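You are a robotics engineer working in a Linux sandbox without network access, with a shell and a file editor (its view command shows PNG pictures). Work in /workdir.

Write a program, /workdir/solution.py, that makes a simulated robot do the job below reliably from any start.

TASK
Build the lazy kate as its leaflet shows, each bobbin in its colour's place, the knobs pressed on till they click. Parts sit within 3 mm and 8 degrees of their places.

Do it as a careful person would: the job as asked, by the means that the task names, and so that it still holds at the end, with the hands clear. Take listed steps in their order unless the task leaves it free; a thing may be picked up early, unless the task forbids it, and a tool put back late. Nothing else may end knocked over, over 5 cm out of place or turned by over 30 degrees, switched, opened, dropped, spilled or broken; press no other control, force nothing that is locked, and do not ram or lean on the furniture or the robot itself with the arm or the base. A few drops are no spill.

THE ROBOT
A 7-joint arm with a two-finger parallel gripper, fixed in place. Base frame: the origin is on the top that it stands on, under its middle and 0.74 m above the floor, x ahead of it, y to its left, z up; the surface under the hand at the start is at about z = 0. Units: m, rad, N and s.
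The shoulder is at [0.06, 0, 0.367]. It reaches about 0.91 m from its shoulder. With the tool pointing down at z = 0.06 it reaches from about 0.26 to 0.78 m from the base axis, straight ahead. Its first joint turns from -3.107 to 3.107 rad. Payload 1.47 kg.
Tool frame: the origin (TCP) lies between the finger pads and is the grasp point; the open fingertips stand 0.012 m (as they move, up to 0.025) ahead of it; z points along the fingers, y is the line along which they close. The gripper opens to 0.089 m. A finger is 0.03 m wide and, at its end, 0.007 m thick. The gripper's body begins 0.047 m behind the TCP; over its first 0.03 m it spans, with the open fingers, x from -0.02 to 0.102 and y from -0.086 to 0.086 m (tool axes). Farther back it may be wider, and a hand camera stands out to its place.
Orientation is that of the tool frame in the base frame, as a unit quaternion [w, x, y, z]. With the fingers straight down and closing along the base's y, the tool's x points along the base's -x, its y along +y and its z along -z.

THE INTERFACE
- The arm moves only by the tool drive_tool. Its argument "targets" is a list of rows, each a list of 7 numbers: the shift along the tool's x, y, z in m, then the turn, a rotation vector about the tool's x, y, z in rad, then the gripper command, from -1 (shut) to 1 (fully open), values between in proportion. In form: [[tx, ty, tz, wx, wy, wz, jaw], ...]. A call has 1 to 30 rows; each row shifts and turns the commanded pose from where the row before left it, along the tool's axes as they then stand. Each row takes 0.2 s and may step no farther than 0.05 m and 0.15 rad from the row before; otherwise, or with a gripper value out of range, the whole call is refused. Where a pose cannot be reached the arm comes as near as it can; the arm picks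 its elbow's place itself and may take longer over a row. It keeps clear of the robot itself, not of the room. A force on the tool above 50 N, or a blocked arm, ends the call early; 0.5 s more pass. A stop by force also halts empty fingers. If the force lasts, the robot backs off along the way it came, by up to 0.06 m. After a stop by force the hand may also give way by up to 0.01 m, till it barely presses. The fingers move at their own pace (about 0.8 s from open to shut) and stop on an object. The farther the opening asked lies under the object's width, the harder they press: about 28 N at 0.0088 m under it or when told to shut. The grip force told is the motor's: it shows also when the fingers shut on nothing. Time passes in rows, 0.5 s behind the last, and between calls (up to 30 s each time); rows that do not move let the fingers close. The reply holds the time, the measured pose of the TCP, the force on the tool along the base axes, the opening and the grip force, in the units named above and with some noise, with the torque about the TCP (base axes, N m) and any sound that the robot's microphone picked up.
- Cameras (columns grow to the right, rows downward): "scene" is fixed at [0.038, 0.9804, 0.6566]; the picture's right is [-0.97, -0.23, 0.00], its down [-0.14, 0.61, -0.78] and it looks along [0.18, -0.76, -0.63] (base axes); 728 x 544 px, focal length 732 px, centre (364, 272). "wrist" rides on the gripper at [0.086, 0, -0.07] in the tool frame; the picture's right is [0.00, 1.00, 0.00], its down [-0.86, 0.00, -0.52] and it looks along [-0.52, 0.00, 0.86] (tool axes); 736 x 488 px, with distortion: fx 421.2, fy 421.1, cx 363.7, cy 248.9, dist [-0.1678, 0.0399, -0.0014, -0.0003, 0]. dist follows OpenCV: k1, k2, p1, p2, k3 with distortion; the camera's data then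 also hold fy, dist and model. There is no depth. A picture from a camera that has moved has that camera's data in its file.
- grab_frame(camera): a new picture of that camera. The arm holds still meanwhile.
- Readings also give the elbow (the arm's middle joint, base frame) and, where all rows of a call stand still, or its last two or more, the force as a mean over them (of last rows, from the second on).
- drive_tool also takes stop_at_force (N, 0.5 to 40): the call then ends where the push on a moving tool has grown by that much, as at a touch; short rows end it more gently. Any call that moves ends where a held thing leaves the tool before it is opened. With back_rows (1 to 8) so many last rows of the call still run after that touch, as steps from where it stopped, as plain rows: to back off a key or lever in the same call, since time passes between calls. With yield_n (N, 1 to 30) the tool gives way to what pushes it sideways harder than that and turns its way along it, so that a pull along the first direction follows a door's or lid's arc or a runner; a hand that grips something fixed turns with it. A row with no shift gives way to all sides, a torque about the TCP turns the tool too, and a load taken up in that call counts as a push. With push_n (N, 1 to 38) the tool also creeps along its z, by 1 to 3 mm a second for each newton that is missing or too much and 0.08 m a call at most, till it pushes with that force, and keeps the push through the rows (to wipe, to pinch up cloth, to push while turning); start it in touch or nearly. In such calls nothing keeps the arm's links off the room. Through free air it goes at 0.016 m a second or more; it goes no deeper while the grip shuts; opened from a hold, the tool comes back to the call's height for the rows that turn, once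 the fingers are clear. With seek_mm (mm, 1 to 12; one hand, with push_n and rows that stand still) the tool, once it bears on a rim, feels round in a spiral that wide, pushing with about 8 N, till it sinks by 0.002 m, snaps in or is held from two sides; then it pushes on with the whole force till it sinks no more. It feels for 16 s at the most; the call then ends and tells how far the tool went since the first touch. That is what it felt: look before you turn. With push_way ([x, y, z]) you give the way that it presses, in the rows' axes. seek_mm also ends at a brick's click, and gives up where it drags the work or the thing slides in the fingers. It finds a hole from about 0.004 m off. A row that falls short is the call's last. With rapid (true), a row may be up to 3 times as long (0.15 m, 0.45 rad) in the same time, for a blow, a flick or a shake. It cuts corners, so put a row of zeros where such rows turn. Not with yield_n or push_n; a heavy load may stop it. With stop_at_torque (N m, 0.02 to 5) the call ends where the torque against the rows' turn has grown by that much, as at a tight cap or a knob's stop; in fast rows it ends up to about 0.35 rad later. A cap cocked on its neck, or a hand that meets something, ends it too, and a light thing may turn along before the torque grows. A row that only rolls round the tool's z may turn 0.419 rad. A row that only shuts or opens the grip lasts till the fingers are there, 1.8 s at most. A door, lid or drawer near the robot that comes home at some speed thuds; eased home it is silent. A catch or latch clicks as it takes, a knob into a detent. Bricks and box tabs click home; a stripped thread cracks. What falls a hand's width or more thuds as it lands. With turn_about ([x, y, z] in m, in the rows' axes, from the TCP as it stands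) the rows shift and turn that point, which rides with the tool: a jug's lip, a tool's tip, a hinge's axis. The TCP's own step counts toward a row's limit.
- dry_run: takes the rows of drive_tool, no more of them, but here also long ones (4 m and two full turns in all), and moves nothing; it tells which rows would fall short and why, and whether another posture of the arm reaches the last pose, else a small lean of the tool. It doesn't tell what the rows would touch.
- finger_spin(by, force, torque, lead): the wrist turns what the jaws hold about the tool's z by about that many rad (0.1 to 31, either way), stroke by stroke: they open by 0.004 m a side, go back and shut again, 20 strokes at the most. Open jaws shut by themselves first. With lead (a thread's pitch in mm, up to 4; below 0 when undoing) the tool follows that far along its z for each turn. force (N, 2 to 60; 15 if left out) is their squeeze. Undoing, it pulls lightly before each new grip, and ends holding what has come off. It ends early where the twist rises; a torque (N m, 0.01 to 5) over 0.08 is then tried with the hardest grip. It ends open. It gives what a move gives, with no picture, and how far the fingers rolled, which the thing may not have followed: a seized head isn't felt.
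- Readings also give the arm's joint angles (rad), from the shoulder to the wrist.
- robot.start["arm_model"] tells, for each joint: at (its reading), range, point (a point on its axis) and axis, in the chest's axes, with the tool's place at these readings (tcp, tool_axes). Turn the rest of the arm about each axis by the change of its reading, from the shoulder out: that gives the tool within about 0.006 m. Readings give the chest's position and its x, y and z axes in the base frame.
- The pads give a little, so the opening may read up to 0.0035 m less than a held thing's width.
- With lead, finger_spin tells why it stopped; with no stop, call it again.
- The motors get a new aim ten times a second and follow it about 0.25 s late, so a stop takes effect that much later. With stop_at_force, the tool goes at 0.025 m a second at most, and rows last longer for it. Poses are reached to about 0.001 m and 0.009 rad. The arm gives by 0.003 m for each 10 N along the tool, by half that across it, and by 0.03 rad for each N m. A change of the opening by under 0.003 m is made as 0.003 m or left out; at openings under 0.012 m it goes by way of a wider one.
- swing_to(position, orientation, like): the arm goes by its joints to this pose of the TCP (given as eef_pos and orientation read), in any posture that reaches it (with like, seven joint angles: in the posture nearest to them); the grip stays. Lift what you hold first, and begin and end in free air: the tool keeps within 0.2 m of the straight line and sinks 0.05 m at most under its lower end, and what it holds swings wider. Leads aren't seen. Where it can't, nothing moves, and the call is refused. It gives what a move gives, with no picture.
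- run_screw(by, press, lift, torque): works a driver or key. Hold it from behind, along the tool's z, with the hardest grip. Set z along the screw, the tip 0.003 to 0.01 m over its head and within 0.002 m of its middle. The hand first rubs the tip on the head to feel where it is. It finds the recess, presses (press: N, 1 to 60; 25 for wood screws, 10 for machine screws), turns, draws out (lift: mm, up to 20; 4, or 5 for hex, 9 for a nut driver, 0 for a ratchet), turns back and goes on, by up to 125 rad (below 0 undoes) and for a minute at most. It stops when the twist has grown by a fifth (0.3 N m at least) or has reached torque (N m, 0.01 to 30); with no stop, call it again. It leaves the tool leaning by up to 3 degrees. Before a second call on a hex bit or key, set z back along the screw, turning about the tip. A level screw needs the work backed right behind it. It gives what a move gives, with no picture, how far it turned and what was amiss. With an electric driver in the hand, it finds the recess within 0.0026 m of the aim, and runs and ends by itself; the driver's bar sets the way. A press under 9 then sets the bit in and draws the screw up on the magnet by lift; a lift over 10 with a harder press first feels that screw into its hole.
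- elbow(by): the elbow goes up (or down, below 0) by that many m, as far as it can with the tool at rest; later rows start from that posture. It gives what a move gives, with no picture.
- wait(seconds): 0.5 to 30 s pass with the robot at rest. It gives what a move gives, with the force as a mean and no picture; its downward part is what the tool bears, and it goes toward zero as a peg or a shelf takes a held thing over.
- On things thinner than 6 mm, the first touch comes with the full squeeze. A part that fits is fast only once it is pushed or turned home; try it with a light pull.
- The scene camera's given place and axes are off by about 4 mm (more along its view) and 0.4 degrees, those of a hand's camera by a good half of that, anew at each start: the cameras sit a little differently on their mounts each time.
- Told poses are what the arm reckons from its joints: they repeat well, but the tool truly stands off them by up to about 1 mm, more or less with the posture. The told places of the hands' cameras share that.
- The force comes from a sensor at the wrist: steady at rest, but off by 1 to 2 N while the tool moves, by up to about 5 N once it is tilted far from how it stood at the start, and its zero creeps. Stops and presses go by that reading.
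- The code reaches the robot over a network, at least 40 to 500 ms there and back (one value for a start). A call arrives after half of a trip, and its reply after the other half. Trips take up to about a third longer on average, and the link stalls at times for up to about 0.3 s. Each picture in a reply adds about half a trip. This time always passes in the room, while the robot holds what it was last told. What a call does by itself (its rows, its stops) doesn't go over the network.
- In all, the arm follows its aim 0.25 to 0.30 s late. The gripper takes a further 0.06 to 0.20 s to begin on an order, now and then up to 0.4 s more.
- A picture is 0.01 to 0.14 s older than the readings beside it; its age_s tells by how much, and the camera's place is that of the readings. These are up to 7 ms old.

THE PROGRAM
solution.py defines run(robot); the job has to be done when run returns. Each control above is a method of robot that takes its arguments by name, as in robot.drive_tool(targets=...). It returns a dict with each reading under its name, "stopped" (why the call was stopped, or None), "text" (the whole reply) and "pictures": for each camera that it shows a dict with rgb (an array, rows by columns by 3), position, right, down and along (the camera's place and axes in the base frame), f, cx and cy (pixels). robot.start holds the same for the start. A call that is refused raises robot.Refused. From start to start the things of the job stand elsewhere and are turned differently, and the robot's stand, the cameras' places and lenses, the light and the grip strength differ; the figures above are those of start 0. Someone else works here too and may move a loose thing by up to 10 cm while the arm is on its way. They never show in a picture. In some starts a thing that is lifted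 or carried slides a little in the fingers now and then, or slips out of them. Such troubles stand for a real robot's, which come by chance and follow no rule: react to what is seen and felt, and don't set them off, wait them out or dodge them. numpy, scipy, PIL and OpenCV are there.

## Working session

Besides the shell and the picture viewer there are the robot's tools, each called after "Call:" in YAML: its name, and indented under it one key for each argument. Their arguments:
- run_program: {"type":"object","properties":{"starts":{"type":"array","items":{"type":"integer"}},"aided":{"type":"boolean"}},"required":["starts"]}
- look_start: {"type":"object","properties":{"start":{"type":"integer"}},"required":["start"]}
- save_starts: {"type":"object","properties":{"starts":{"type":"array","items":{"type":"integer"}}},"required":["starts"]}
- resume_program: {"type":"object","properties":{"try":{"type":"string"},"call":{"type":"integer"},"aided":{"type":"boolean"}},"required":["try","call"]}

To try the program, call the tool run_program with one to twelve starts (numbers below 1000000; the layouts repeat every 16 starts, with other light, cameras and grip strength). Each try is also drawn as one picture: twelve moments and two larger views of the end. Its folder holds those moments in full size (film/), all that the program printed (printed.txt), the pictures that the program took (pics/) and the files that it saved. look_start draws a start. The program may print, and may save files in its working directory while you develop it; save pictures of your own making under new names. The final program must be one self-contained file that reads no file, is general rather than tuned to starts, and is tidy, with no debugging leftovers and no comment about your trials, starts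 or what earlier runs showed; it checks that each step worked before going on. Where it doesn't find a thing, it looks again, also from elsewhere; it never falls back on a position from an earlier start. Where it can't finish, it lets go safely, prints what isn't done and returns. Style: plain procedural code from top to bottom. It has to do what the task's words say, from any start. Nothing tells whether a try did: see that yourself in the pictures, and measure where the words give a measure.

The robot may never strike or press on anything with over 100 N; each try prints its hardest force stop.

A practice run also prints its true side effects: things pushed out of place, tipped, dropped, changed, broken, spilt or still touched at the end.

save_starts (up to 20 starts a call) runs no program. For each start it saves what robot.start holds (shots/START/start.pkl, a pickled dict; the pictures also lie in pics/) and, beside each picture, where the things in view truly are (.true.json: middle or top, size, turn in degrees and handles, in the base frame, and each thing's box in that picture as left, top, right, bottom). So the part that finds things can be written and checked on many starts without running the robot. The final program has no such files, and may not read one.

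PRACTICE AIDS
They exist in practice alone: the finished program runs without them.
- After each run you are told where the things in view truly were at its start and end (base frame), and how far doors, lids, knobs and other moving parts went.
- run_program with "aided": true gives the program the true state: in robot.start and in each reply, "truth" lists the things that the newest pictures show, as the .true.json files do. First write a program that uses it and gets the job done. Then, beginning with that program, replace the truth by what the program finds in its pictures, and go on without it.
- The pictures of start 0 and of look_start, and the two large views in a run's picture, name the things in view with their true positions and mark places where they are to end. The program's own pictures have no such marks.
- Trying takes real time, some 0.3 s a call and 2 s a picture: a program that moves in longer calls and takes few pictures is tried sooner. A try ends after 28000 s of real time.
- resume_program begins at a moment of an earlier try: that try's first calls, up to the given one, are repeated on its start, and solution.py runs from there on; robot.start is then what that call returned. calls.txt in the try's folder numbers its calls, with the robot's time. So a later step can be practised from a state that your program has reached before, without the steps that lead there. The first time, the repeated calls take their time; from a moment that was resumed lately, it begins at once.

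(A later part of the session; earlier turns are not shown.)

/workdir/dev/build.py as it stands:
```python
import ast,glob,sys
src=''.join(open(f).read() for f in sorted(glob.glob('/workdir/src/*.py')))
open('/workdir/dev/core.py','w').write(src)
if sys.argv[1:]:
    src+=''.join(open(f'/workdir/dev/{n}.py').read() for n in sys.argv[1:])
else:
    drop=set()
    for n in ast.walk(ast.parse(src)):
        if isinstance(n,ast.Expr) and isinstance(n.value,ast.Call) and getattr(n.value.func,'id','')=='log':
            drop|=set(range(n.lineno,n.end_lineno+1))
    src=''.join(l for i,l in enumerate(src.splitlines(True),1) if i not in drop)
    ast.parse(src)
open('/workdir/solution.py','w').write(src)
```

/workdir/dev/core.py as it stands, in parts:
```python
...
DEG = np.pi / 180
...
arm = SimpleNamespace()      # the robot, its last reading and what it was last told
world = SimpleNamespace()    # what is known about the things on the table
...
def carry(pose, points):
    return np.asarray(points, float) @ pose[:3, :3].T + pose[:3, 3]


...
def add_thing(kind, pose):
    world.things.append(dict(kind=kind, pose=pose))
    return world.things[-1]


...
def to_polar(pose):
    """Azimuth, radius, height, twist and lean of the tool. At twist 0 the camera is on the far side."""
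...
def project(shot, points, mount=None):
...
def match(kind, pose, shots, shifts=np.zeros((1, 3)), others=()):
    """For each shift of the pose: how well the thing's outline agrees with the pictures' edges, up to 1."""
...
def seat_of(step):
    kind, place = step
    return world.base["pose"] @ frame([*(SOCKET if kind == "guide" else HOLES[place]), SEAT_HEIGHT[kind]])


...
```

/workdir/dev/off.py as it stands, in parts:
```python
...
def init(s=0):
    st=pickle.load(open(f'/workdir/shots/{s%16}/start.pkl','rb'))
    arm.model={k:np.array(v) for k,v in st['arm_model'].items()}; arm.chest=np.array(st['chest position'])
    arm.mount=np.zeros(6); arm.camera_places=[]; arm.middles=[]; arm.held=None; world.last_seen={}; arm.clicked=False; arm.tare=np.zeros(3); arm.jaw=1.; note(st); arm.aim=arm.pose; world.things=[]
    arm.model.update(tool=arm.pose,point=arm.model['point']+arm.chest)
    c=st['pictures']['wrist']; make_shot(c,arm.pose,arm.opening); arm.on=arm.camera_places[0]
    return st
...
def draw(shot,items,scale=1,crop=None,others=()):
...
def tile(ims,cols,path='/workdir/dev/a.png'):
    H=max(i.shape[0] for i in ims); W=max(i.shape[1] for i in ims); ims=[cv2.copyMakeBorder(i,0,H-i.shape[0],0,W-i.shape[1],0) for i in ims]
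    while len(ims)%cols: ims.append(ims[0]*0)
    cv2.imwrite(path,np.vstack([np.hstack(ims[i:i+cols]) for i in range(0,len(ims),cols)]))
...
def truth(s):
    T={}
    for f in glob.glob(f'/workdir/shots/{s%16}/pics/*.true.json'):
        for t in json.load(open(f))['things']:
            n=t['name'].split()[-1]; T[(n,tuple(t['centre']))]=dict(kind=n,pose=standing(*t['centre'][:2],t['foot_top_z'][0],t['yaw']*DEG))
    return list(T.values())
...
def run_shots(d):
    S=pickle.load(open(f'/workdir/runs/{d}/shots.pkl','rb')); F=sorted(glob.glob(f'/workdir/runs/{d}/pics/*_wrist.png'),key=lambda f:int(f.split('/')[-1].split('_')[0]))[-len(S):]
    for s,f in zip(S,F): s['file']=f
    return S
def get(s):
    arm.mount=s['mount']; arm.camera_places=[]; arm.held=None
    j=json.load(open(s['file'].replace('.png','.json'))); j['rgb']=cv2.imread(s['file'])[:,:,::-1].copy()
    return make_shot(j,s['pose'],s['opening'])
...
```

View /workdir/dev/a.png

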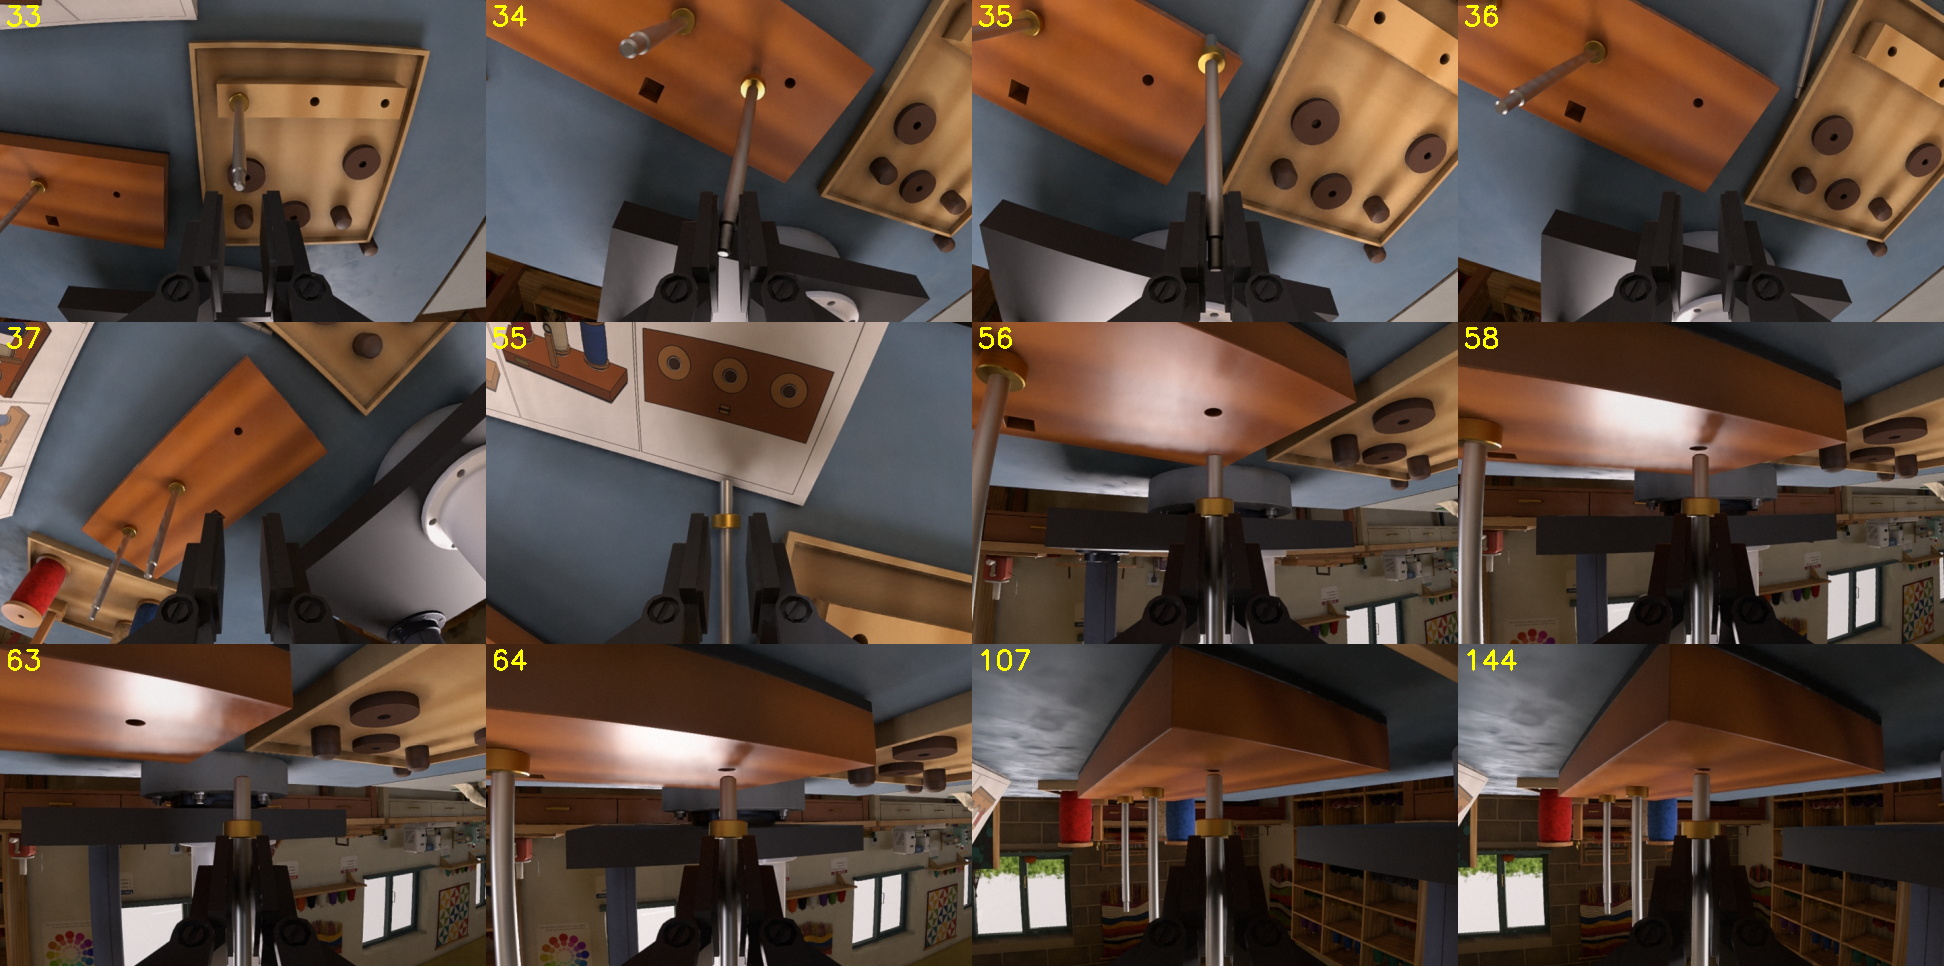

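```bash
cd /workdir; cat > dev/x_fresh.py <<'EOF'
_LIMIT[0]=2600
def true_of(name):
    T=arm.truth['things'] if isinstance(arm.truth,dict) else arm.truth
    return [t for t in T if name in t['name']]
_survey2=survey
def survey():
    _survey2()
    for place in range(_BUILT):
        world.built['rod',place]=add_thing('rod',seat_of(('rod',place))); world.done.add(('rod',place))
    world.last_seen['rod']=np.array(_NEAR)
_put=put
def put(step):
    log('PUT hold',arm.hold[:3,3]*1000,'axis',arm.hold[:3,2],'level',arm.level[:,2])
    _put(step)
    raise KeyboardInterrupt
_run2=run
def run(robot):
    try: _run2(robot)
    except KeyboardInterrupt: log('END')
_BUILT=2; _NEAR=[0.42,0.06,0]
EOF
python3 dev/build.py debug x_fresh
```

```text
(no output)
```

Call:
resume_program:
  try: "031_start208"
  call: 130
  aided: true

```text
start 208: the program ran to its end; ended at 2304 s after 1051 calls; force stops 0; side effects: none; picture: runs/032_start208/film.png
truly, at the start (base frame, m): kate base middle [0.273, 0.214, 0.017], turned -99.0 degrees; bobbin rod middle [0.383, -0.024, 0.087], turned -90.0 degrees; leather brake disc middle [0.286, -0.032, 0.01], turned 82.0 degrees; plying bobbin middle [0.374, 0.497, 0.056], turned 43.0 degrees; bobbin rod middle [0.383, -0.094, 0.087], turned -90.0 degrees; leather brake disc middle [0.223, -0.093, 0.01], turned -88.0 degrees; plying bobbin middle [0.192, 0.581, 0.056], turned -93.0 degrees; bobbin rod middle [0.383, -0.164, 0.087], turned -90.0 degrees; leather brake disc middle [0.303, -0.166, 0.01], turned -90.0 degrees; plying bobbin middle [0.188, 0.484, 0.056], turned -68.0 degrees; yarn guide middle [0.337, 0.609, 0.068], turned -78.0 degrees; rod knob middle [0.228, -0.029, 0.019], turned -90.0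 degrees; rod knob middle [0.224, -0.155, 0.019], turned 70.0 degrees; rod knob middle [0.16, -0.213, 0.013], turned -91.0 degrees; lazy kate leaflet middle [0.554, 0.222, 0.133], turned -91.0 degrees
truly, at the end (base frame, m): kate base middle [0.273, 0.214, 0.017], turned -99.0 degrees; bobbin rod middle [0.336, -0.103, 0.024], turned -116.0 degrees; leather brake disc middle [0.303, -0.01, 0.01], turned 84.0 degrees; plying bobbin middle [0.374, 0.497, 0.056], turned 43.0 degrees; bobbin rod middle [0.305, 0.305, 0.089], turned -24.0 degrees; leather brake disc middle [0.239, -0.072, 0.01], turned -83.0 degrees; plying bobbin middle [0.192, 0.581, 0.056], turned -93.0 degrees; bobbin rod middle [0.29, 0.211, 0.089], turned -24.0 degrees; leather brake disc middle [0.319, -0.146, 0.01], turned -87.0 degrees; plying bobbin middle [0.188, 0.484, 0.056], turned -68.0 degrees; yarn guide middle [0.337, 0.609, 0.068], turned -78.0 degrees; rod knob middle [0.247, -0.006, 0.019], turned -87.0 degrees; rod knob middle [0.247, -0.132, 0.019], turned 72.0 degrees; rod knob middle [0.16, -0.213, 0.013], turned -91.0 degrees; lazy kate tray middle [0.326, -0.068, 0.016], turned -88.0 degrees
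Trouble: the arm did not get to where it was sent.
Trouble: a rod did not go in.
Trouble: a rod did not go in.
Trouble: the hand met something on its way to a rod.
Trouble: the arm did not get to where it was sent.
Trouble: the arm did not get to where it was sent.
Trouble: the arm did not get to where it was sent.
Not done: right rod, left disc, middle disc, right disc, left bobbin, middle bobbin, right bobbin, left knob, middle knob, right knob, guide.
```

```bash
cd /workdir; grep -v "settle\|  aim" runs/032_start208/log.txt | cut -c1-210 | sed -n 22,125p
```

```text
[147 609s]    disc [284.88, -32.26, 6.0] 0.00
[147 609s]    disc [222.17, -93.44, 6.0] 0.00
[147 609s]    knob [226.9, -29.49, 6.0] 0.00
[147 609s]    knob [223.43, -155.39, 6.0] 0.00
[147 609s]    knob [159.84, -213.04, 0.0] 0.00
[147 609s] STEP ('rod', 2)
[173 680s] stray rod 0.56 [379.91, 41.51, 6.6] [0.65/93 0.65/93 0.61/93 0.59/94 0.58/94 0.56/93]
[173 680s] plan True
[175 712s]   ! drive_tool {'out of reach, approached as far as the arm can': 'row 22 (row 22: joint 5 at its end (1 is at the shoulder); short by 0.005 m and 0.07 rad)'}
[175 718s] TROUBLE the arm did not get to where it was sent
[195 752s] locate base 0.96 [0.26, -0.11, 0.0]
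[205 770s] locate tray 0.94 [1.12, -0.16, 0.0]
[230 814s] locate tray 0.97 [-0.33, -0.98, 0.0]
[230 814s] locate bobbin 0.76 [-0.44, -0.64, 0.0]
[230 814s] locate bobbin 0.83 [-0.66, -0.24, 0.0]
[230 814s] locate bobbin 0.72 [-0.74, 0.14, 0.0]
[230 814s] locate disc 0.94 [-0.0, -0.09, 0.0]
[230 814s] locate disc 0.91 [0.01, -0.19, 0.0]
[230 814s] locate disc 0.91 [-0.07, -0.16, 0.0]
[230 814s] locate knob 0.85 [0.14, -0.17, 0.0]
[230 814s] locate knob 0.89 [-0.16, -0.01, 0.0]
[230 814s] locate knob 0.72 [-0.69, -0.74, 0.0]
[230 814s] locate rod 0.65 [-0.46, 0.07, 0.0]
[230 814s] locate guide 0.64 [-0.48, 0.06, 0.0]
[230 814s] STEP ('rod', 2)
[230 814s] plan True
[234 826s] locate rod 0.47 [0.22, -0.52, 0.0]
[239 836s] PUT hold [23.96, 0.0, 56.41] axis [-0.71, 0.0, -0.71] level [-0.74, 0.0, 0.67]
[250 853s] hold 0.75 [0.2 0.6 0.7] -0.2 0.80 [-3.4  0.8  7.4] 3.1
[250 853s] locate base 0.94 [-0.72, -0.43, 0.0]
[255 867s] probe False [-0.69, 0.13, 1.01] 3
[257 868s] hold 0.53 [-0.2 -0.   0.2] -0.1 0.79 [-2.9 -0.1  7.3] 11.6
[260 874s] probe False [0.06, -0.69, 0.03] 3
[262 875s] hold 0.73 [ 0.1  0.2 -0.1] 0.0 0.78 [-1.5  0.2  2.3] -0.1
[264 880s] probe False [0.59, -0.07, -0.19] 3
[266 881s] hold 0.76 [-0.   0.2 -0.1] -0.0 0.78 [-1.9  0.1  2.8] -0.2
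[269 887s] probe False [-0.48, 0.47, 0.13] 3
[271 888s] hold 0.76 [ 0.1  0.2 -0.1] 0.0 0.79 [-1.4  0.1  2.1] 0.1
[280 902s] hold 0.84 [ 0.1 -0.2 -0.1] -0.1 0.85 [ 0.2 -0.2 -0.7] -2.2
[280 902s] locate base 0.87 [0.71, 0.69, 0.0]
[284 914s] probe False [-0.09, 2.15, -0.46] 3
[286 915s] hold 0.70 [ 0.1 -0.2  0. ] -0.0 0.76 [-2.5 -0.3  3.9] 0.0
[289 921s] probe False [0.11, 1.23, -0.44] 3
[291 922s] hold 0.69 [ 0.  -0.3 -0. ] -0.0 0.71 [-2.8 -0.4  4.2] -1.0
[294 928s] probe False [-0.96, -1.89, -0.43] 3
[296 930s] hold 0.71 [-0.  -0.1 -0. ] -0.1 0.70 [-1.2 -0.2  1.8] -0.1
[299 936s] probe False [1.94, 0.11, -0.42] 3
[301 937s] hold 0.72 [ 0.  -0.4  0.1] -0.0 0.77 [-2.3 -0.4  3.6] 0.1
[304 943s] probe False [-1.7, -0.02, -0.23] 3
[306 944s] hold 0.73 [-0.  -0.4 -0. ] -0.0 0.77 [-1.2 -0.4  1.8] 0.1
[309 950s] probe False [1.31, 1.75, -0.43] 3
[311 952s] hold 0.78 [-0.  -0.3  0.1] -0.1 0.80 [-1.1 -0.4  1.9] 0.1
[314 958s] probe False [0.36, -1.14, -0.27] 3
[316 959s] hold 0.72 [ 0.  -0.4  0.1] -0.1 0.79 [-2.  -0.3  3.3] -0.8
[322 967s] hold 0.84 [-0.1 -0.2  0.1] -0.1 0.85 [-0.5 -0.2  0.5] -2.9
[322 967s] locate base 0.85 [0.41, -0.09, 0.0]
[326 979s] probe False [0.31, 1.49, -0.45] 3
[328 980s] hold 0.78 [ 0.1 -0.1 -0. ] 0.0 0.81 [-1.7 -0.2  2.7] -0.2
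[331 986s] probe False [-1.05, -0.26, -0.47] 3
[333 987s] hold 0.77 [ 0.  -0.1 -0.1] 0.0 0.77 [-0.4 -0.1  0.6] 0.7
[336 993s] probe False [1.1, 1.06, -0.34] 3
[338 994s] hold 0.76 [ 0. -0. -0.] 0.0 0.77 [-1.6 -0.1  2.6] -0.3
[341 1000s] probe False [1.52, -1.06, -0.43] 3
[343 1002s] hold 0.76 [ 0. -0. -0.] -0.0 0.80 [-1.9 -0.1  3. ] -0.2
[346 1008s] probe False [-1.76, 0.91, -0.45] 3
[348 1009s] hold 0.73 [ 0.  0. -0.] 0.0 0.74 [-0.5  0.   1. ] 0.7
[351 1015s] probe False [-0.14, 0.17, -0.52] 3
[353 1016s] hold 0.75 [0.  0.1 0.1] -0.1 0.77 [-2.6  0.   4.1] -0.3
[356 1022s] probe False [-0.88, -0.77, -0.7] 3
[358 1024s] hold 0.76 [0.  0.1 0. ] -0.0 0.77 [-2.7  0.1  3.9] -0.0
[361 1030s] probe False [-0.88, 2.03, -0.69] 3
[363 1031s] hold 0.75 [-0.   0.1  0. ] -0.0 0.78 [-2.7  0.1  4. ] -0.3
[366 1037s] probe False [0.27, -1.44, -0.66] 3
[368 1038s] hold 0.75 [-0.1  0.1  0.2] -0.2 0.78 [-2.3  0.1  3.4] 0.6
[374 1046s] hold 0.81 [-0.1  0.1  0.3] -0.2 0.85 [-0.8  0.3  0.8] -2.6
[374 1046s] locate base 0.88 [-0.84, 0.22, 0.0]
[377 1057s] probe False [0.63, 0.56, -0.97] 3
[379 1058s] hold 0.75 [-0.1  0.  -0.1] -0.0 0.81 [-2.   0.   2.9] 0.7
[382 1064s] probe False [-2.14, -1.28, -0.73] 3
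[384 1065s] hold 0.80 [-0.   0.1 -0.2] 0.1 0.83 [-2.   0.   2.8] 0.1
[387 1071s] probe False [0.66, -2.01, -0.7] 3
[389 1072s] hold 0.76 [ 0.   0.2 -0.1] 0.1 0.79 [-0.2  0.2  0.4] 0.8
[392 1078s] probe False [1.38, -0.17, -0.32] 3
[394 1080s] hold 0.75 [0.1 0.3 0. ] -0.0 0.74 [-0.9  0.2  1.8] -0.1
[397 1086s] probe False [-1.08, 1.38, -0.49] 3
[399 1087s] hold 0.79 [ 0.   0.2 -0.3] 0.1 0.81 [-2.   0.1  2.9] -0.1
[402 1093s] probe False [2.57, 1.68, -0.47] 3
[404 1094s] hold 0.77 [0.1 0.2 0.2] -0.1 0.79 [ 0.5  0.2 -0.6] 0.5
[407 1100s] probe False [-2.32, -0.61, -0.54] 3
[409 1101s] hold 0.77 [-0.   0.2 -0.3] 0.1 0.76 [-0.6  0.2  1.5] 1.3
[412 1107s] probe False [2.41, -1.18, -0.47] 3
[414 1109s] hold 0.78 [0.1 0.3 0.2] -0.1 0.79 [-2.1  0.2  3.3] -0.3
[417 1115s] probe False [0.05, -3.4, -0.54] 3
[419 1116s] hold 0.77 [-0.   0.2 -0. ] -0.0 0.82 [-2.1  0.2  3. ] -0.0
[422 1122s] probe False [2.29, -1.86, -0.57] 3
[424 1123s] hold 0.75 [-0.   0.3  0.1] -0.1 0.75 [-2.   0.2  3. ] -0.1
[427 1129s] probe False [-3.48, 0.6, -0.58] 3
[429 1130s] hold 0.71 [0.  0.3 0.2] -0.1 0.73 [ 0.8  0.4 -1.5] 0.3
[431 1135s] probe False [-2.83, 2.4, -0.73] 3
[433 1136s] hold 0.70 [-0.1  0.5 -0.2] 0.0 0.74 [-2.5  0.3  3.3] 0.1
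[434 1139s] TROUBLE a rod did not go in
[453 1172s] locate base 0.94 [0.45, -0.71, 0.0]
[466 1193s] locate tray 0.93 [0.13, 0.05, 0.0]
[492 1238s] locate tray 0.97 [-0.22, -0.07, 0.0]
```

```bash
cd /workdir; grep -v "settle\|  aim\|probe\|] hold" runs/032_start208/log.txt | cut -c1-260 | tail -62
```

```text
[865 1911s] locate bobbin 0.86 [-0.75, -0.38, 0.0]
[865 1911s] locate disc 0.90 [-5.23, -5.23, 0.0]
[865 1911s] locate disc 0.93 [-3.85, -2.89, 0.0]
[865 1911s] locate disc 0.75 [-4.04, -3.53, 0.0]
[865 1911s] locate knob 0.86 [-2.08, -0.2, 0.0]
[865 1911s] locate knob 0.88 [-1.89, -0.97, 0.0]
[865 1911s] locate knob 0.81 [0.93, 0.13, 0.0]
[865 1911s] locate rod 0.69 [-3.43, 0.11, 0.0]
[865 1911s] locate guide 0.73 [0.09, -0.39, 0.0]
[865 1911s] STEP ('rod', 2)
[865 1911s] plan True
[869 1928s] locate rod 0.82 [0.43, 0.4, 0.0]
[875 1939s] PUT hold [46.84, 0.67, 54.6] axis [-0.86, 0.0, -0.5] level [-0.48, 0.0, 0.88]
[880 1948s]   ! drive_tool {'the forearm leant on something, up to 14 N': '', 'stopped in row 4': 'the arm was blocked; the commanded pose is now the measured one'}
[880 1950s] TROUBLE the arm did not get to where it was sent
[899 1982s] locate base 0.94 [0.03, -0.15, 0.0]
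[904 1990s]   ! drive_tool {'out of reach, approached as far as the arm can': 'row 1 (row 1: joint 6 at its end (1 is at the shoulder); short by 0.021 m and 0.017 rad)'}
[906 1991s]   ! drive_tool {'out of reach, approached as far as the arm can': 'row 1 (row 1: joint 6 at its end (1 is at the shoulder); short by 0.006 m and 0.087 rad)'}
[908 1993s]   ! drive_tool {'out of reach, approached as far as the arm can': 'row 2 (row 2: joint 6 at its end (1 is at the shoulder); short by 0.003 m and 0.052 rad)'}
[909 1995s] locate tray 0.92 [0.06, -0.06, 0.0]
[931 2034s] locate tray 0.98 [-0.2, 0.34, 0.0]
[931 2034s] locate bobbin 0.75 [0.01, -0.21, 0.0]
[931 2034s] locate bobbin 0.84 [-0.12, -0.08, 0.0]
[931 2034s] locate bobbin 0.85 [-0.1, -0.05, 0.0]
[931 2034s] locate disc 0.91 [-0.0, -0.03, 0.0]
[931 2034s] locate disc 0.89 [0.06, -0.33, 0.0]
[931 2034s] locate disc 0.91 [0.14, -0.03, 0.0]
[931 2034s] locate knob 0.87 [0.17, -0.23, 0.0]
[931 2034s] locate knob 0.89 [-0.12, -0.07, 0.0]
[931 2034s] locate knob 0.81 [-0.29, 0.29, 0.0]
[931 2034s] locate guide 0.74 [-0.02, -0.11, 0.0]
[931 2034s] STEP ('rod', 2)
[931 2034s] PUT hold [46.84, 0.67, 54.6] axis [-0.86, 0.0, -0.5] level [-0.48, 0.0, 0.88]
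[935 2043s]   ! drive_tool {'the forearm leant on something, up to 11 N': ''}
[936 2045s]   ! drive_tool {'the forearm leant on something, up to 39 N': '', 'stopped in row 2': 'the arm was blocked; the commanded pose is now the measured one'}
[936 2046s] TROUBLE the arm did not get to where it was sent
[966 2104s] locate base 0.96 [0.02, 0.06, 0.0]
[971 2112s]   ! drive_tool {'out of reach, approached as far as the arm can': 'row 1 (row 1: joint 6 at its end (1 is at the shoulder); short by 0.022 m and 0.035 rad)'}
[973 2113s]   ! drive_tool {'out of reach, approached as far as the arm can': 'row 1 (row 1: joint 6 at its end (1 is at the shoulder); short by 0.005 m and 0.07 rad)'}
[975 2115s]   ! drive_tool {'out of reach, approached as far as the arm can': 'row 2 (row 2: joint 6 at its end (1 is at the shoulder); short by 0.003 m and 0.052 rad)'}
[976 2117s] locate tray 0.94 [-0.2, -0.02, 0.0]
[998 2156s] locate tray 0.97 [1.02, -0.21, 0.0]
[998 2156s] locate bobbin 0.75 [0.12, 0.22, 0.0]
[998 2156s] locate bobbin 0.84 [0.25, 0.08, 0.0]
[998 2156s] locate bobbin 0.86 [0.22, 0.09, 0.0]
[998 2156s] locate disc 0.93 [-0.09, -0.02, 0.0]
[998 2156s] locate disc 0.92 [-0.1, 0.21, 0.0]
[998 2156s] locate disc 0.91 [-0.23, 0.1, 0.0]
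[998 2156s] locate knob 0.87 [-0.18, 0.25, 0.0]
[998 2156s] locate knob 0.88 [-0.05, 0.07, 0.0]
[998 2156s] locate knob 0.81 [0.31, -0.17, 0.0]
[998 2156s] locate rod 0.05 [12.98, 11.82, 0.0]
[999 2156s]   ! drive_tool {'out of reach, approached as far as the arm can': 'row 2 (row 2: joint 6, 7 at its end (1 is at the shoulder); short by 0.019 m and 0.07 rad)'}
[1011 2175s] locate rod 0.15 [12.71, -8.32, 0.0]
[1011 2175s] locate guide 0.74 [0.32, 0.12, 0.0]
[1011 2175s] STEP ('rod', 2)
[1022 2194s]   ! drive_tool {'out of reach, approached as far as the arm can': 'row 3 (row 3: joint 6, 7 at its end (1 is at the shoulder); short by 0.004 m and 0.052 rad)'}
[1037 2245s] stray rod 0.58 [335.69, -103.68, 24.81] [0.64/102 0.64/102 0.63/102 0.38/93 0.37/78 0.36/78]
[1037 2245s] plan True
[1042 2283s] locate rod 0.64 [0.94, -0.39, 0.0]
[1046 2289s]   ! drive_tool {'out of reach, approached as far as the arm can': "row 1 (row 1: the arm would meet the robot's body; short by 0.003 m and 0.0 rad)"}
[1046 2291s] TROUBLE the arm did not get to where it was sent
```

```bash
cd /workdir/dev; python3 - <<'EOF'
from off import *
init(0)
S=run_shots('032_start208'); last=None
for s in S:
    if s['held']=='rod' and s['truth'] is not None and s['call']<700:
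        T=s['truth']['things'] if isinstance(s['truth'],dict) else s['truth']
        b=s['pose']@s['hold']; mid=carry(b,Z*.077)
        g=min((t for t in T if 'bobbin rod' in t['name']),key=lambda t:norm(np.array(t['centre'])-mid),default=None)
        if g is None or norm(np.array(g['centre'])-mid)>.03: continue
        d=(np.array(g['centre'])-mid)*1000; x=s['pose'][:3,2]*[1,1,0]; x/=norm(x)
        print(s['call'],'tilt',g['tilt'],'true-believed mid: along',round(d@x,1),'side',round(d@np.cross(Z,x),1),'up',round(d[2],1),'| lean',np.round(b[:2,2]@x[:2]/DEG,1),'hold',np.round(s['hold'][:3,3]*1000,1),np.round(s['hold'][:3,2],2))
EOF
grep -v "settle\|  aim\|probe\|] hold\|locate" ../runs/032_start208/log.txt | cut -c1-260 | sed -n 30,60p
```

```text
247 tilt 1 true-believed mid: along 1.3 side -0.6 up -1.4 | lean -0.0 hold [24.   0.  56.4] [-0.71  0.   -0.71]
250 tilt 1 true-believed mid: along 1.2 side 0.0 up -1.8 | lean -0.0 hold [24.   0.  56.4] [-0.71  0.   -0.71]
257 tilt 1 true-believed mid: along 1.4 side -1.3 up -1.2 | lean -0.0 hold [24.1  0.6 57.1] [-0.71  0.   -0.71]
262 tilt 10 true-believed mid: along -21.6 side -1.1 up -0.9 | lean 0.1 hold [21.2  0.6 64.4] [-0.83  0.   -0.55]
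266 tilt 10 true-believed mid: along -21.2 side -1.2 up -1.1 | lean 0.1 hold [21.3  0.6 64.3] [-0.83  0.   -0.55]
271 tilt 11 true-believed mid: along -21.4 side -0.8 up -1.1 | lean -0.0 hold [21.3  0.6 64.2] [-0.83  0.   -0.55]
277 tilt 10 true-believed mid: along -21.8 side -0.9 up -0.2 | lean 0.2 hold [21.4  0.6 64.1] [-0.83  0.   -0.55]
280 tilt 10 true-believed mid: along -21.5 side -1.8 up -0.4 | lean 0.3 hold [21.4  0.6 64.1] [-0.83  0.   -0.55]
286 tilt 11 true-believed mid: along -20.9 side -1.1 up 0.2 | lean 0.2 hold [21.4  0.5 64. ] [-0.83  0.   -0.55]
291 tilt 11 true-believed mid: along -21.2 side -1.5 up -0.9 | lean 0.2 hold [21.5  0.5 64. ] [-0.83  0.   -0.55]
296 tilt 11 true-believed mid: along -21.1 side -1.3 up -0.1 | lean 0.1 hold [21.5  0.5 64. ] [-0.83  0.   -0.55]
301 tilt 11 true-believed mid: along -20.7 side -0.8 up -0.0 | lean 0.1 hold [21.5  0.5 64. ] [-0.83  0.   -0.55]
306 tilt 11 true-believed mid: along -21.2 side -0.8 up -0.8 | lean 0.1 hold [21.5  0.5 64.1] [-0.83  0.   -0.55]
311 tilt 11 true-believed mid: along -21.4 side -0.9 up -0.8 | lean 0.1 hold [21.5  0.5 64.1] [-0.83  0.   -0.55]
316 tilt 10 true-believed mid: along -21.1 side -0.6 up -0.7 | lean 0.0 hold [21.4  0.5 64.1] [-0.83  0.   -0.55]
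319 tilt 10 true-believed mid: along -20.4 side -0.3 up 0.4 | lean 0.0 hold [21.5  0.5 64.2] [-0.83  0.   -0.56]
322 tilt 10 true-believed mid: along -21.6 side -0.7 up -0.2 | lean -0.0 hold [21.5  0.5 64.2] [-0.83  0.   -0.56]
328 tilt 10 true-believed mid: along -20.6 side -0.8 up -0.8 | lean -0.2 hold [21.4  0.4 64.3] [-0.83  0.   -0.56]
333 tilt 10 true-believed mid: along -21.0 side -1.3 up 0.4 | lean 0.1 hold [21.4  0.4 64.3] [-0.83  0.   -0.56]
338 tilt 10 true-believed mid: along -20.5 side -0.2 up -0.5 | lean 0.1 hold [21.4  0.4 64.2] [-0.83  0.   -0.56]
343 tilt 10 true-believed mid: along -20.2 side -0.7 up -0.6 | lean 0.1 hold [21.5  0.4 64.2] [-0.83  0.   -0.56]
348 tilt 10 true-believed mid: along -20.3 side -0.8 up -0.1 | lean -0.1 hold [21.5  0.4 64.1] [-0.83  0.   -0.56]
353 tilt 10 true-believed mid: along -20.7 side -1.4 up 0.3 | lean 0.1 hold [21.5  0.4 64.1] [-0.83  0.   -0.56]
358 tilt 10 true-believed mid: along -20.8 side -1.2 up 0.4 | lean -0.2 hold [21.5  0.4 64.2] [-0.83  0.   -0.56]
363 tilt 10 true-believed mid: along -20.4 side -1.1 up 0.5 | lean -0.0 hold [21.5  0.4 64.2] [-0.83  0.   -0.56]
368 tilt 10 true-believed mid: along -20.4 side -0.7 up 0.3 | lean -0.1 hold [21.5  0.4 64.2] [-0.83  0.   -0.56]
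371 tilt 10 true-believed mid: along -20.3 side -0.1 up 0.1 | lean -0.1 hold [21.4  0.4 64.5] [-0.83  0.   -0.56]
374 tilt 10 true-believed mid: along -20.5 side -0.9 up 0.5 | lean -0.0 hold [21.4  0.4 64.5] [-0.83  0.   -0.56]
379 tilt 9 true-believed mid: along -19.9 side -1.0 up -0.0 | lean 0.2 hold [21.3  0.5 64.7] [-0.83  0.   -0.56]
384 tilt 9 true-believed mid: along -19.8 side -1.2 up 0.4 | lean 0.1 hold [21.3  0.5 64.6] [-0.83  0.   -0.56]
389 tilt 9 true-believed mid: along -20.3 side -0.4 up -0.1 | lean 0.2 hold [21.2  0.5 64.4] [-0.83  0.   -0.56]
394 tilt 10 true-believed mid: along -20.0 side -0.4 up -0.2 | lean -0.1 hold [21.3  0.5 64.2] [-0.83  0.   -0.56]
399 tilt 10 true-believed mid: along -21.0 side -0.5 up 0.3 | lean -0.1 hold [21.3  0.5 64.3] [-0.83 -0.   -0.56]
404 tilt 10 true-believed mid: along -20.0 side -0.6 up 0.2 | lean 0.0 hold [21.4  0.5 64. ] [-0.83 -0.   -0.56]
409 tilt 10 true-believed mid: along -20.3 side -1.3 up 0.3 | lean -0.0 hold [21.5  0.5 64.1] [-0.83 -0.   -0.56]
414 tilt 9 true-believed mid: along -20.4 side 0.0 up -0.1 | lean 0.1 hold [21.4  0.5 63.9] [-0.83 -0.   -0.56]
419 tilt 9 true-believed mid: along -20.6 side -0.3 up 0.2 | lean 0.0 hold [21.5  0.5 64. ] [-0.83 -0.   -0.56]
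424 tilt 9 true-believed mid: along -20.5 side -0.4 up 0.3 | lean 0.0 hold [21.5  0.5 64. ] [-0.83 -0.   -0.56]
429 tilt 9 true-believed mid: along -19.6 side -0.8 up 0.3 | lean -0.0 hold [21.5  0.5 64.1] [-0.83 -0.   -0.56]
433 tilt 9 true-believed mid: along -20.1 side -1.0 up 0.1 | lean -0.1 hold [21.5  0.5 64.3] [-0.83 -0.   -0.56]
443 tilt 47 true-believed mid: along -6.5 side 9.7 up 16.9 | lean 25.4 hold [21.4  0.5 64.1] [-0.83 -0.   -0.56]
448 tilt 47 true-believed mid: along -9.5 side -4.8 up 16.9 | lean 43.7 hold [21.4  0.5 64.1] [-0.83 -0.   -0.56]
453 tilt 47 true-believed mid: along 9.5 side 6.5 up 16.2 | lean -40.8 hold [21.4  0.5 64.1] [-0.83 -0.   -0.56]
459 tilt 46 true-believed mid: along -11.5 side -2.0 up 16.4 | lean 47.0 hold [21.4  0.5 64.1] [-0.83 -0.   -0.56]
464 tilt 47 true-believed mid: along 6.9 side -9.1 up 16.1 | lean -26.5 hold [21.4  0.5 64.1] [-0.83 -0.   -0.56]
466 tilt 47 true-believed mid: along nan side nan up 16.0 | lean nan hold [21.4  0.5 64.1] [-0.83 -0.   -0.56]
482 tilt 47 true-believed mid: along 7.8 side -7.6 up 16.9 | lean -33.1 hold [21.4  0.5 64.1] [-0.83 -0.   -0.56]
487 tilt 50 true-believed mid: along 5.9 side 8.9 up 14.2 | lean -28.9 hold [21.4  0.5 64.1] [-0.83 -0.   -0.56]
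492 tilt 49 true-believed mid: along 4.2 side -9.4 up 14.1 | lean -19.5 hold [21.4  0.5 64.1] [-0.83 -0.   -0.56]
499 tilt 6 true-believed mid: along -17.2 side -0.3 up -0.4 | lean 0.3 hold [21.4  0.5 64.1] [-0.83 -0.   -0.56]
502 tilt 6 true-believed mid: along -18.0 side -0.9 up -0.3 | lean 0.3 hold [21.4  0.5 64.1] [-0.83 -0.   -0.56]
508 tilt 7 true-believed mid: along -17.4 side -0.2 up -0.6 | lean -0.1 hold [22.2  0.5 64.5] [-0.83 -0.   -0.56]
513 tilt 7 true-believed mid: along -16.9 side -0.9 up 0.5 | lean 0.0 hold [22.2  0.5 64.5] [-0.83 -0.   -0.56]
518 tilt 6 true-believed mid: along -16.9 side -1.0 up 0.0 | lean -0.0 hold [22.2  0.5 64.5] [-0.83 -0.   -0.56]
523 tilt 6 true-believed mid: along -17.5 side -0.4 up 1.5 | lean -0.0 hold [22.3  0.5 64.5] [-0.83 -0.   -0.56]
526 tilt 6 true-believed mid: along -17.0 side -0.2 up -0.5 | lean 0.0 hold [22.3  0.5 64.3] [-0.83 -0.   -0.56]
529 tilt 6 true-believed mid: along -17.2 side -0.2 up 0.3 | lean 0.0 hold [22.3  0.5 64.3] [-0.83 -0.   -0.56]
535 tilt 6 true-believed mid: along -17.1 side -0.5 up 0.1 | lean -0.0 hold [22.4  0.6 64.7] [-0.83 -0.   -0.56]
540 tilt 6 true-believed mid: along -17.2 side -0.9 up 0.1 | lean -0.1 hold [22.3  0.6 64.6] [-0.83 -0.   -0.56]
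545 tilt 6 true-believed mid: along -16.8 side -0.5 up 0.3 | lean 0.0 hold [22.2  0.6 64.3] [-0.83 -0.   -0.56]
550 tilt 6 true-believed mid: along -17.2 side -0.7 up 0.0 | lean 0.1 hold [22.2  0.6 64. ] [-0.83 -0.   -0.56]
555 tilt 5 true-believed mid: along -16.7 side -0.6 up -0.0 | lean 0.2 hold [22.3  0.6 64.1] [-0.83 -0.   -0.56]
560 tilt 5 true-believed mid: along -16.2 side -0.5 up 0.3 | lean 0.1 hold [22.4  0.6 64.1] [-0.83 -0.   -0.56]
565 tilt 5 true-believed mid: along -16.8 side -0.4 up 0.4 | lean 0.1 hold [22.4  0.6 64.1] [-0.83 -0.   -0.56]
568 tilt 5 true-believed mid: along -15.7 side -0.5 up -0.3 | lean 0.1 hold [22.4  0.6 64.1] [-0.83 -0.   -0.56]
571 tilt 5 true-believed mid: along -16.4 side -0.9 up 0.2 | lean 0.1 hold [22.4  0.6 64.1] [-0.83 -0.   -0.56]
577 tilt 5 true-believed mid: along -15.9 side -1.5 up 0.5 | lean 0.1 hold [22.5  0.6 64. ] [-0.83 -0.   -0.56]
582 tilt 5 true-believed mid: along -16.1 side -1.0 up 0.1 | lean 0.0 hold [22.3  0.6 63.9] [-0.83 -0.   -0.56]
586 tilt 5 true-believed mid: along -15.7 side -1.1 up -0.2 | lean 0.1 hold [22.5  0.6 64. ] [-0.83 -0.   -0.56]
591 tilt 5 true-believed mid: along -15.5 side -0.8 up -0.1 | lean -0.1 hold [22.8  0.6 63.9] [-0.83 -0.   -0.55]
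596 tilt 5 true-believed mid: along -15.2 side -0.7 up -0.2 | lean -0.0 hold [22.4  0.6 63.4] [-0.83 -0.   -0.55]
601 tilt 5 true-believed mid: along -15.9 side -1.4 up -0.2 | lean -0.1 hold [22.5  0.6 63.5] [-0.83 -0.   -0.55]
606 tilt 5 true-believed mid: along -15.1 side -0.8 up -0.1 | lean -0.1 hold [22.4  0.6 63.5] [-0.83 -0.   -0.55]
611 tilt 4 true-believed mid: along -15.4 side -0.7 up -0.1 | lean -0.1 hold [22.5  0.6 63.4] [-0.83 -0.   -0.55]
616 tilt 4 true-believed mid: along -15.9 side -0.7 up 0.1 | lean -0.1 hold [22.6  0.6 63.5] [-0.83 -0.   -0.55]
619 tilt 4 true-believed mid: along -15.2 side -0.3 up 0.7 | lean 0.1 hold [23.   0.6 63.5] [-0.83 -0.   -0.55]
622 tilt 4 true-believed mid: along -15.2 side -0.6 up -0.2 | lean 0.0 hold [23.   0.6 63.5] [-0.83 -0.   -0.55]
628 tilt 4 true-believed mid: along -15.4 side -0.6 up 0.3 | lean 0.0 hold [23.   0.7 63.1] [-0.83 -0.   -0.55]
633 tilt 4 true-believed mid: along -15.2 side -1.2 up 0.0 | lean 0.1 hold [23.   0.7 63. ] [-0.83 -0.   -0.55]
638 tilt 4 true-believed mid: along -15.1 side -1.1 up -0.0 | lean 0.1 hold [22.9  0.7 63. ] [-0.83 -0.   -0.55]
642 tilt 4 true-believed mid: along -14.8 side -0.7 up -0.0 | lean 0.1 hold [22.9  0.7 62.9] [-0.83 -0.   -0.55]
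646 tilt 3 true-believed mid: along -14.5 side -0.4 up -0.3 | lean 0.1 hold [22.7  0.7 62.7] [-0.83 -0.   -0.55]
651 tilt 3 true-believed mid: along -14.7 side -1.4 up -0.2 | lean -0.1 hold [22.6  0.7 62.8] [-0.83 -0.   -0.55]
656 tilt 3 true-believed mid: along -14.7 side -0.8 up 0.0 | lean -0.0 hold [23.1  0.7 63. ] [-0.83 -0.   -0.55]
661 tilt 3 true-believed mid: along -14.2 side -0.3 up -0.4 | lean 0.0 hold [22.7  0.7 62.5] [-0.83 -0.   -0.55]
666 tilt 2 true-believed mid: along -13.9 side -0.6 up 0.3 | lean 0.1 hold [23.1  0.7 62.8] [-0.83 -0.   -0.55]
671 tilt 2 true-believed mid: along -14.3 side -0.7 up -0.2 | lean 0.1 hold [22.8  0.7 62.5] [-0.83 -0.   -0.55]
676 tilt 2 true-believed mid: along -14.0 side -0.7 up -0.4 | lean 0.1 hold [22.8  0.7 62.4] [-0.83 -0.   -0.55]
680 tilt 2 true-believed mid: along -14.0 side -1.1 up -0.3 | lean 0.1 hold [22.7  0.7 62.4] [-0.83 -0.   -0.55]
[175 712s]   ! drive_tool {'out of reach, approached as far as the arm can': 'row 22 (row 22: joint 5 at its end (1 is at the shoulder); short by 0.005 m and 0.07 rad)'}
[175 718s] TROUBLE the arm did not get to where it was sent
[230 814s] STEP ('rod', 2)
[230 814s] plan True
[239 836s] PUT hold [23.96, 0.0, 56.41] axis [-0.71, 0.0, -0.71] level [-0.74, 0.0, 0.67]
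[434 1139s] TROUBLE a rod did not go in
[492 1238s] STEP ('rod', 2)
[492 1238s] PUT hold [21.42, 0.47, 64.05] axis [-0.83, -0.0, -0.56] level [-0.74, 0.0, 0.67]
[681 1523s] TROUBLE a rod did not go in
[757 1662s] STEP ('rod', 2)
[781 1729s] stray rod 0.47 [286.76, -128.23, 17.46] [0.58/89 0.57/89 0.57/89 0.56/93 0.55/93 0.55/93]
[781 1729s] plan False
[781 1729s] stage True
[788 1776s] TROUBLE the hand met something on its way to a rod
[816 1826s]   ! drive_tool {'out of reach, approached as far as the arm can': 'row 1 (row 1: joint 6 at its end (1 is at the shoulder); short by 0.021 m and 0.017 rad)'}
[818 1827s]   ! drive_tool {'out of reach, approached as far as the arm can': 'row 1 (row 1: joint 6 at its end (1 is at the shoulder); short by 0.005 m and 0.07 rad)'}
[820 1829s]   ! drive_tool {'out of reach, approached as far as the arm can': 'row 3 (row 3: joint 6 at its end (1 is at the shoulder); short by 0.004 m and 0.105 rad)'}
[865 1911s] STEP ('rod', 2)
[865 1911s] plan True
[875 1939s] PUT hold [46.84, 0.67, 54.6] axis [-0.86, 0.0, -0.5] level [-0.48, 0.0, 0.88]
[880 1948s]   ! drive_tool {'the forearm leant on something, up to 14 N': '', 'stopped in row 4': 'the arm was blocked; the commanded pose is now the measured one'}
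[880 1950s] TROUBLE the arm did not get to where it was sent
[904 1990s]   ! drive_tool {'out of reach, approached as far as the arm can': 'row 1 (row 1: joint 6 at its end (1 is at the shoulder); short by 0.021 m and 0.017 rad)'}
[906 1991s]   ! drive_tool {'out of reach, approached as far as the arm can': 'row 1 (row 1: joint 6 at its end (1 is at the shoulder); short by 0.006 m and 0.087 rad)'}
[908 1993s]   ! drive_tool {'out of reach, approached as far as the arm can': 'row 2 (row 2: joint 6 at its end (1 is at the shoulder); short by 0.003 m and 0.052 rad)'}
[931 2034s] STEP ('rod', 2)
[931 2034s] PUT hold [46.84, 0.67, 54.6] axis [-0.86, 0.0, -0.5] level [-0.48, 0.0, 0.88]
[935 2043s]   ! drive_tool {'the forearm leant on something, up to 11 N': ''}
[936 2045s]   ! drive_tool {'the forearm leant on something, up to 39 N': '', 'stopped in row 2': 'the arm was blocked; the commanded pose is now the measured one'}
[936 2046s] TROUBLE the arm did not get to where it was sent
[971 2112s]   ! drive_tool {'out of reach, approached as far as the arm can': 'row 1 (row 1: joint 6 at its end (1 is at the shoulder); short by 0.022 m and 0.035 rad)'}<stdin>:10: RuntimeWarning: invalid value encountered in divide
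```

```bash
cd /workdir/dev; python3 - <<'EOF'
from off import *
init(0)
S=run_shots('032_start208'); B={s['call']:s for s in S}
ims=[]
for c,h in ((250,250),(257,257),(257,262),(262,262)):
    s=get(B[c]); im=draw(s,[('rod',s['tool']@B[h]['hold'])],scale=3)
    p=project(s,carry(s['tool']@B[257]['hold'],Z*.025)[None])[0]*3
    x,y=p.astype(int); ims.append(im[y-330:y+450,x-220:x+220])
    print(c,h,match('rod',s['tool']@B[h]['hold'],[s]))
tile(ims,4)
EOF
```

```text
250 250 [0.29313614]
257 257 [0.56854174]
257 262 [0.7376538]
262 262 [0.72927752]
```

View /workdir/dev/a.png

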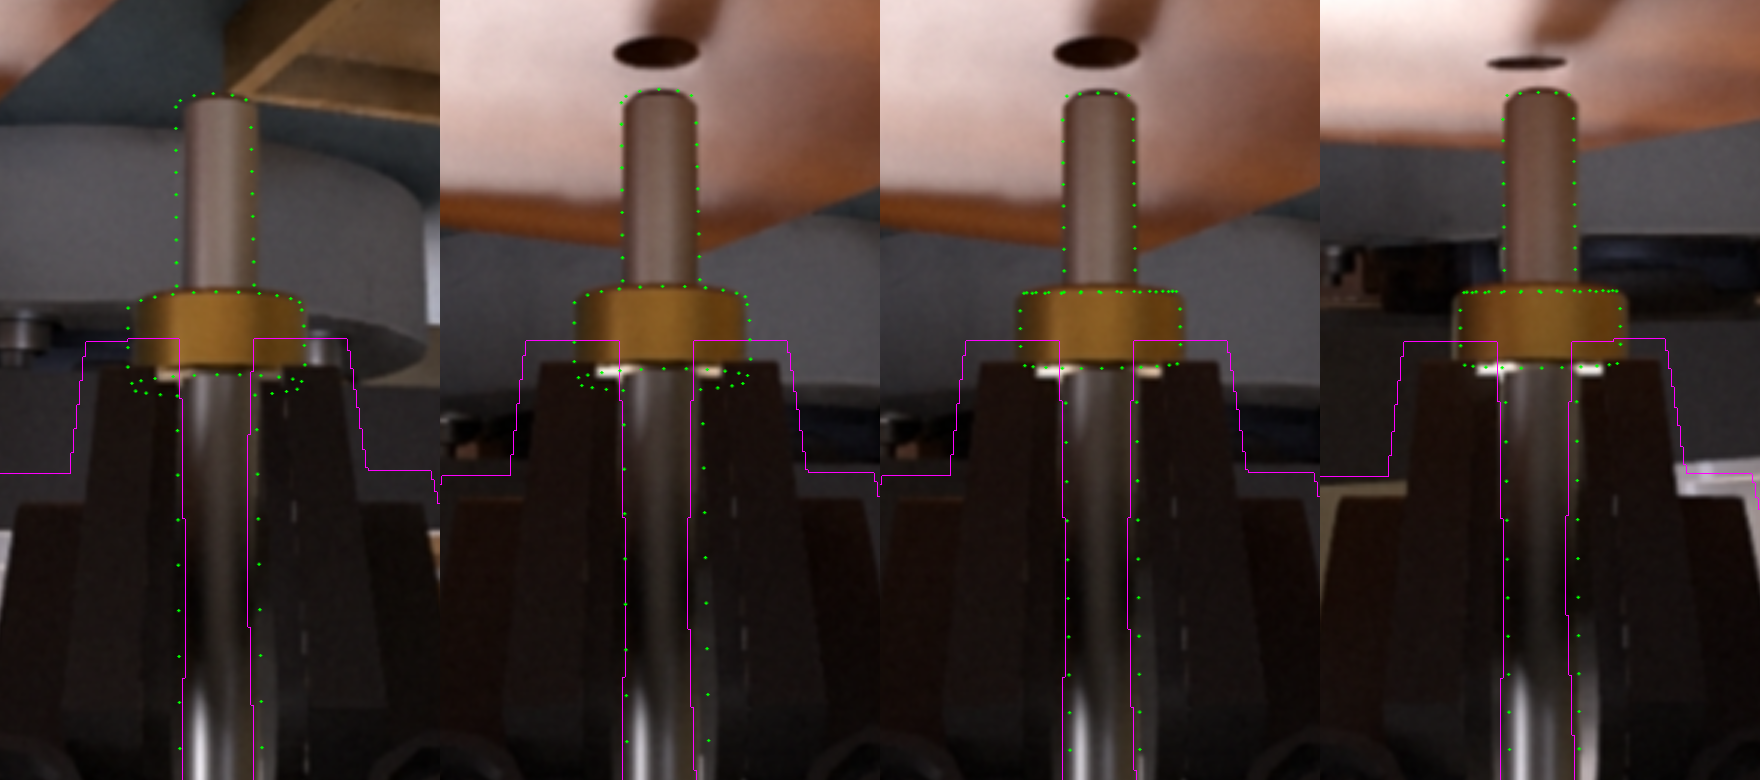

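```bash
cd /workdir; cat dev/slipper.py; sed -n 872,884p runs/032_start208/calls.txt; ls runs/032_start208/film; cd dev; python3 - <<'EOF'
from off import *
init(0)
S=run_shots('032_start208')
for s in S:
    if 860<s['call']<945: print(s['call'],s['held'],np.round(to_polar(s['pose'])*[57.3,1,1,57.3,57.3,57.3],2))
EOF
```

```text
_aim_at = aim_at; _DROPPED = set(); _RNG = []
def aim_at(step):
    if not _RNG:
        _RNG.append(np.random.default_rng(int(abs(arm.model['tool'][0, 3]) * 1e6)))
        _RNG.append({(k, int(_RNG[0].integers(3)) if k != 'guide' else 0) for k in _KINDS})
    rng = _RNG[0]; kind = step[0]
    if step in _RNG[1] and step not in _DROPPED:
        _DROPPED.add(step)
        _, pose = plan_placing(arm.held, arm.hold, seat_of(step), SHORT[kind])
        rise = (BASE_TOP if kind in HOLDERS else .166) - pose[2, 3]
        st = route(shifted(pose, Z * (rise + .025)) @ inv(arm.hold), load_skin(arm.opening), surroundings(arm.held))
        rows, poses = rows_along(st, .04); k = int(rng.integers(1, max(len(rows) * 4 // 5, 2)))
        drive(poses[:k]); rows, poses = rows_along(poses[k:k + 3] or poses[-1:], .04)
        rows += [[0] * 7 for _ in range(3)]
        for r in rows: r[6] = float(np.clip(2 * (WIDTH[kind] + .012) / .089 - 1, -1, 1))
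        at = arm.pose @ arm.hold
        note(arm.robot.drive_tool(targets=rows)); arm.aim = poses[-1]; take_up_slack(.002)
        log('SLIPPER', step, at[:3, 3] * 1000)
        drive([arm.aim], rest=6)
    return _aim_at(step)
_hunt = hunt
def hunt(kind):
    if is_missing(kind):
        log('HUNT', kind, world.last_seen.get(kind), [(t['centre'], t['tilt']) for t in getattr(arm, 'truth', []) if t['name'].endswith(kind)])
    _hunt(kind)
_KINDS = ('rod', 'disc', 'bobbin', 'knob', 'guide')
872 1636.1 s grab_frame
873 1638.8 s drive_tool
874 1641.2 s drive_tool
875 1643.5 s drive_tool
876 1645.0 s drive_tool
877 1645.3 s grab_frame
878 1648.8 s drive_tool
879 1650.3 s drive_tool
880 1650.7 s grab_frame
881 1652.8 s drive_tool
882 1654.6 s drive_tool
883 1656.3 s drive_tool
884 1657.8 s drive_tool
00_0s.png
01_64s.png
02_146s.png
03_208s.png
04_321s.png
05_520s.png
06_834s.png
07_1086s.png
08_1337s.png
09_1560s.png
10_1955s.png
11_2304s.png
865 None [-2.442e+01  3.000e-01  2.700e-01  6.016e+01  3.200e-01  2.000e-02]
869 None [-22.     0.28   0.08   5.78 -14.15  28.37]
889 rod [ 3.619e+01  3.200e-01  2.700e-01  6.090e+01 -1.100e-01  2.000e-02]
894 rod [ 4.532e+01  3.500e-01  2.700e-01  1.900e-01 -2.600e-01  2.000e-02]
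899 rod [ 54.37   0.32   0.27 -60.71   0.     0.  ]
905 rod [ 70.36   0.56   0.27 -64.37  -0.21   0.09]
907 rod [ 70.25   0.56   0.27 -63.46  -0.21   0.09]
909 rod [ 69.79   0.56   0.27 -54.12  -0.35   0.32]
921 rod [-4.540e+00  3.000e-01  2.700e-01 -6.023e+01 -5.000e-02  1.000e-01]
926 rod [-14.66   0.33   0.27  -0.18   0.23  -0.03]
931 rod [-24.61   0.3    0.27  59.56   0.24   0.09]
```

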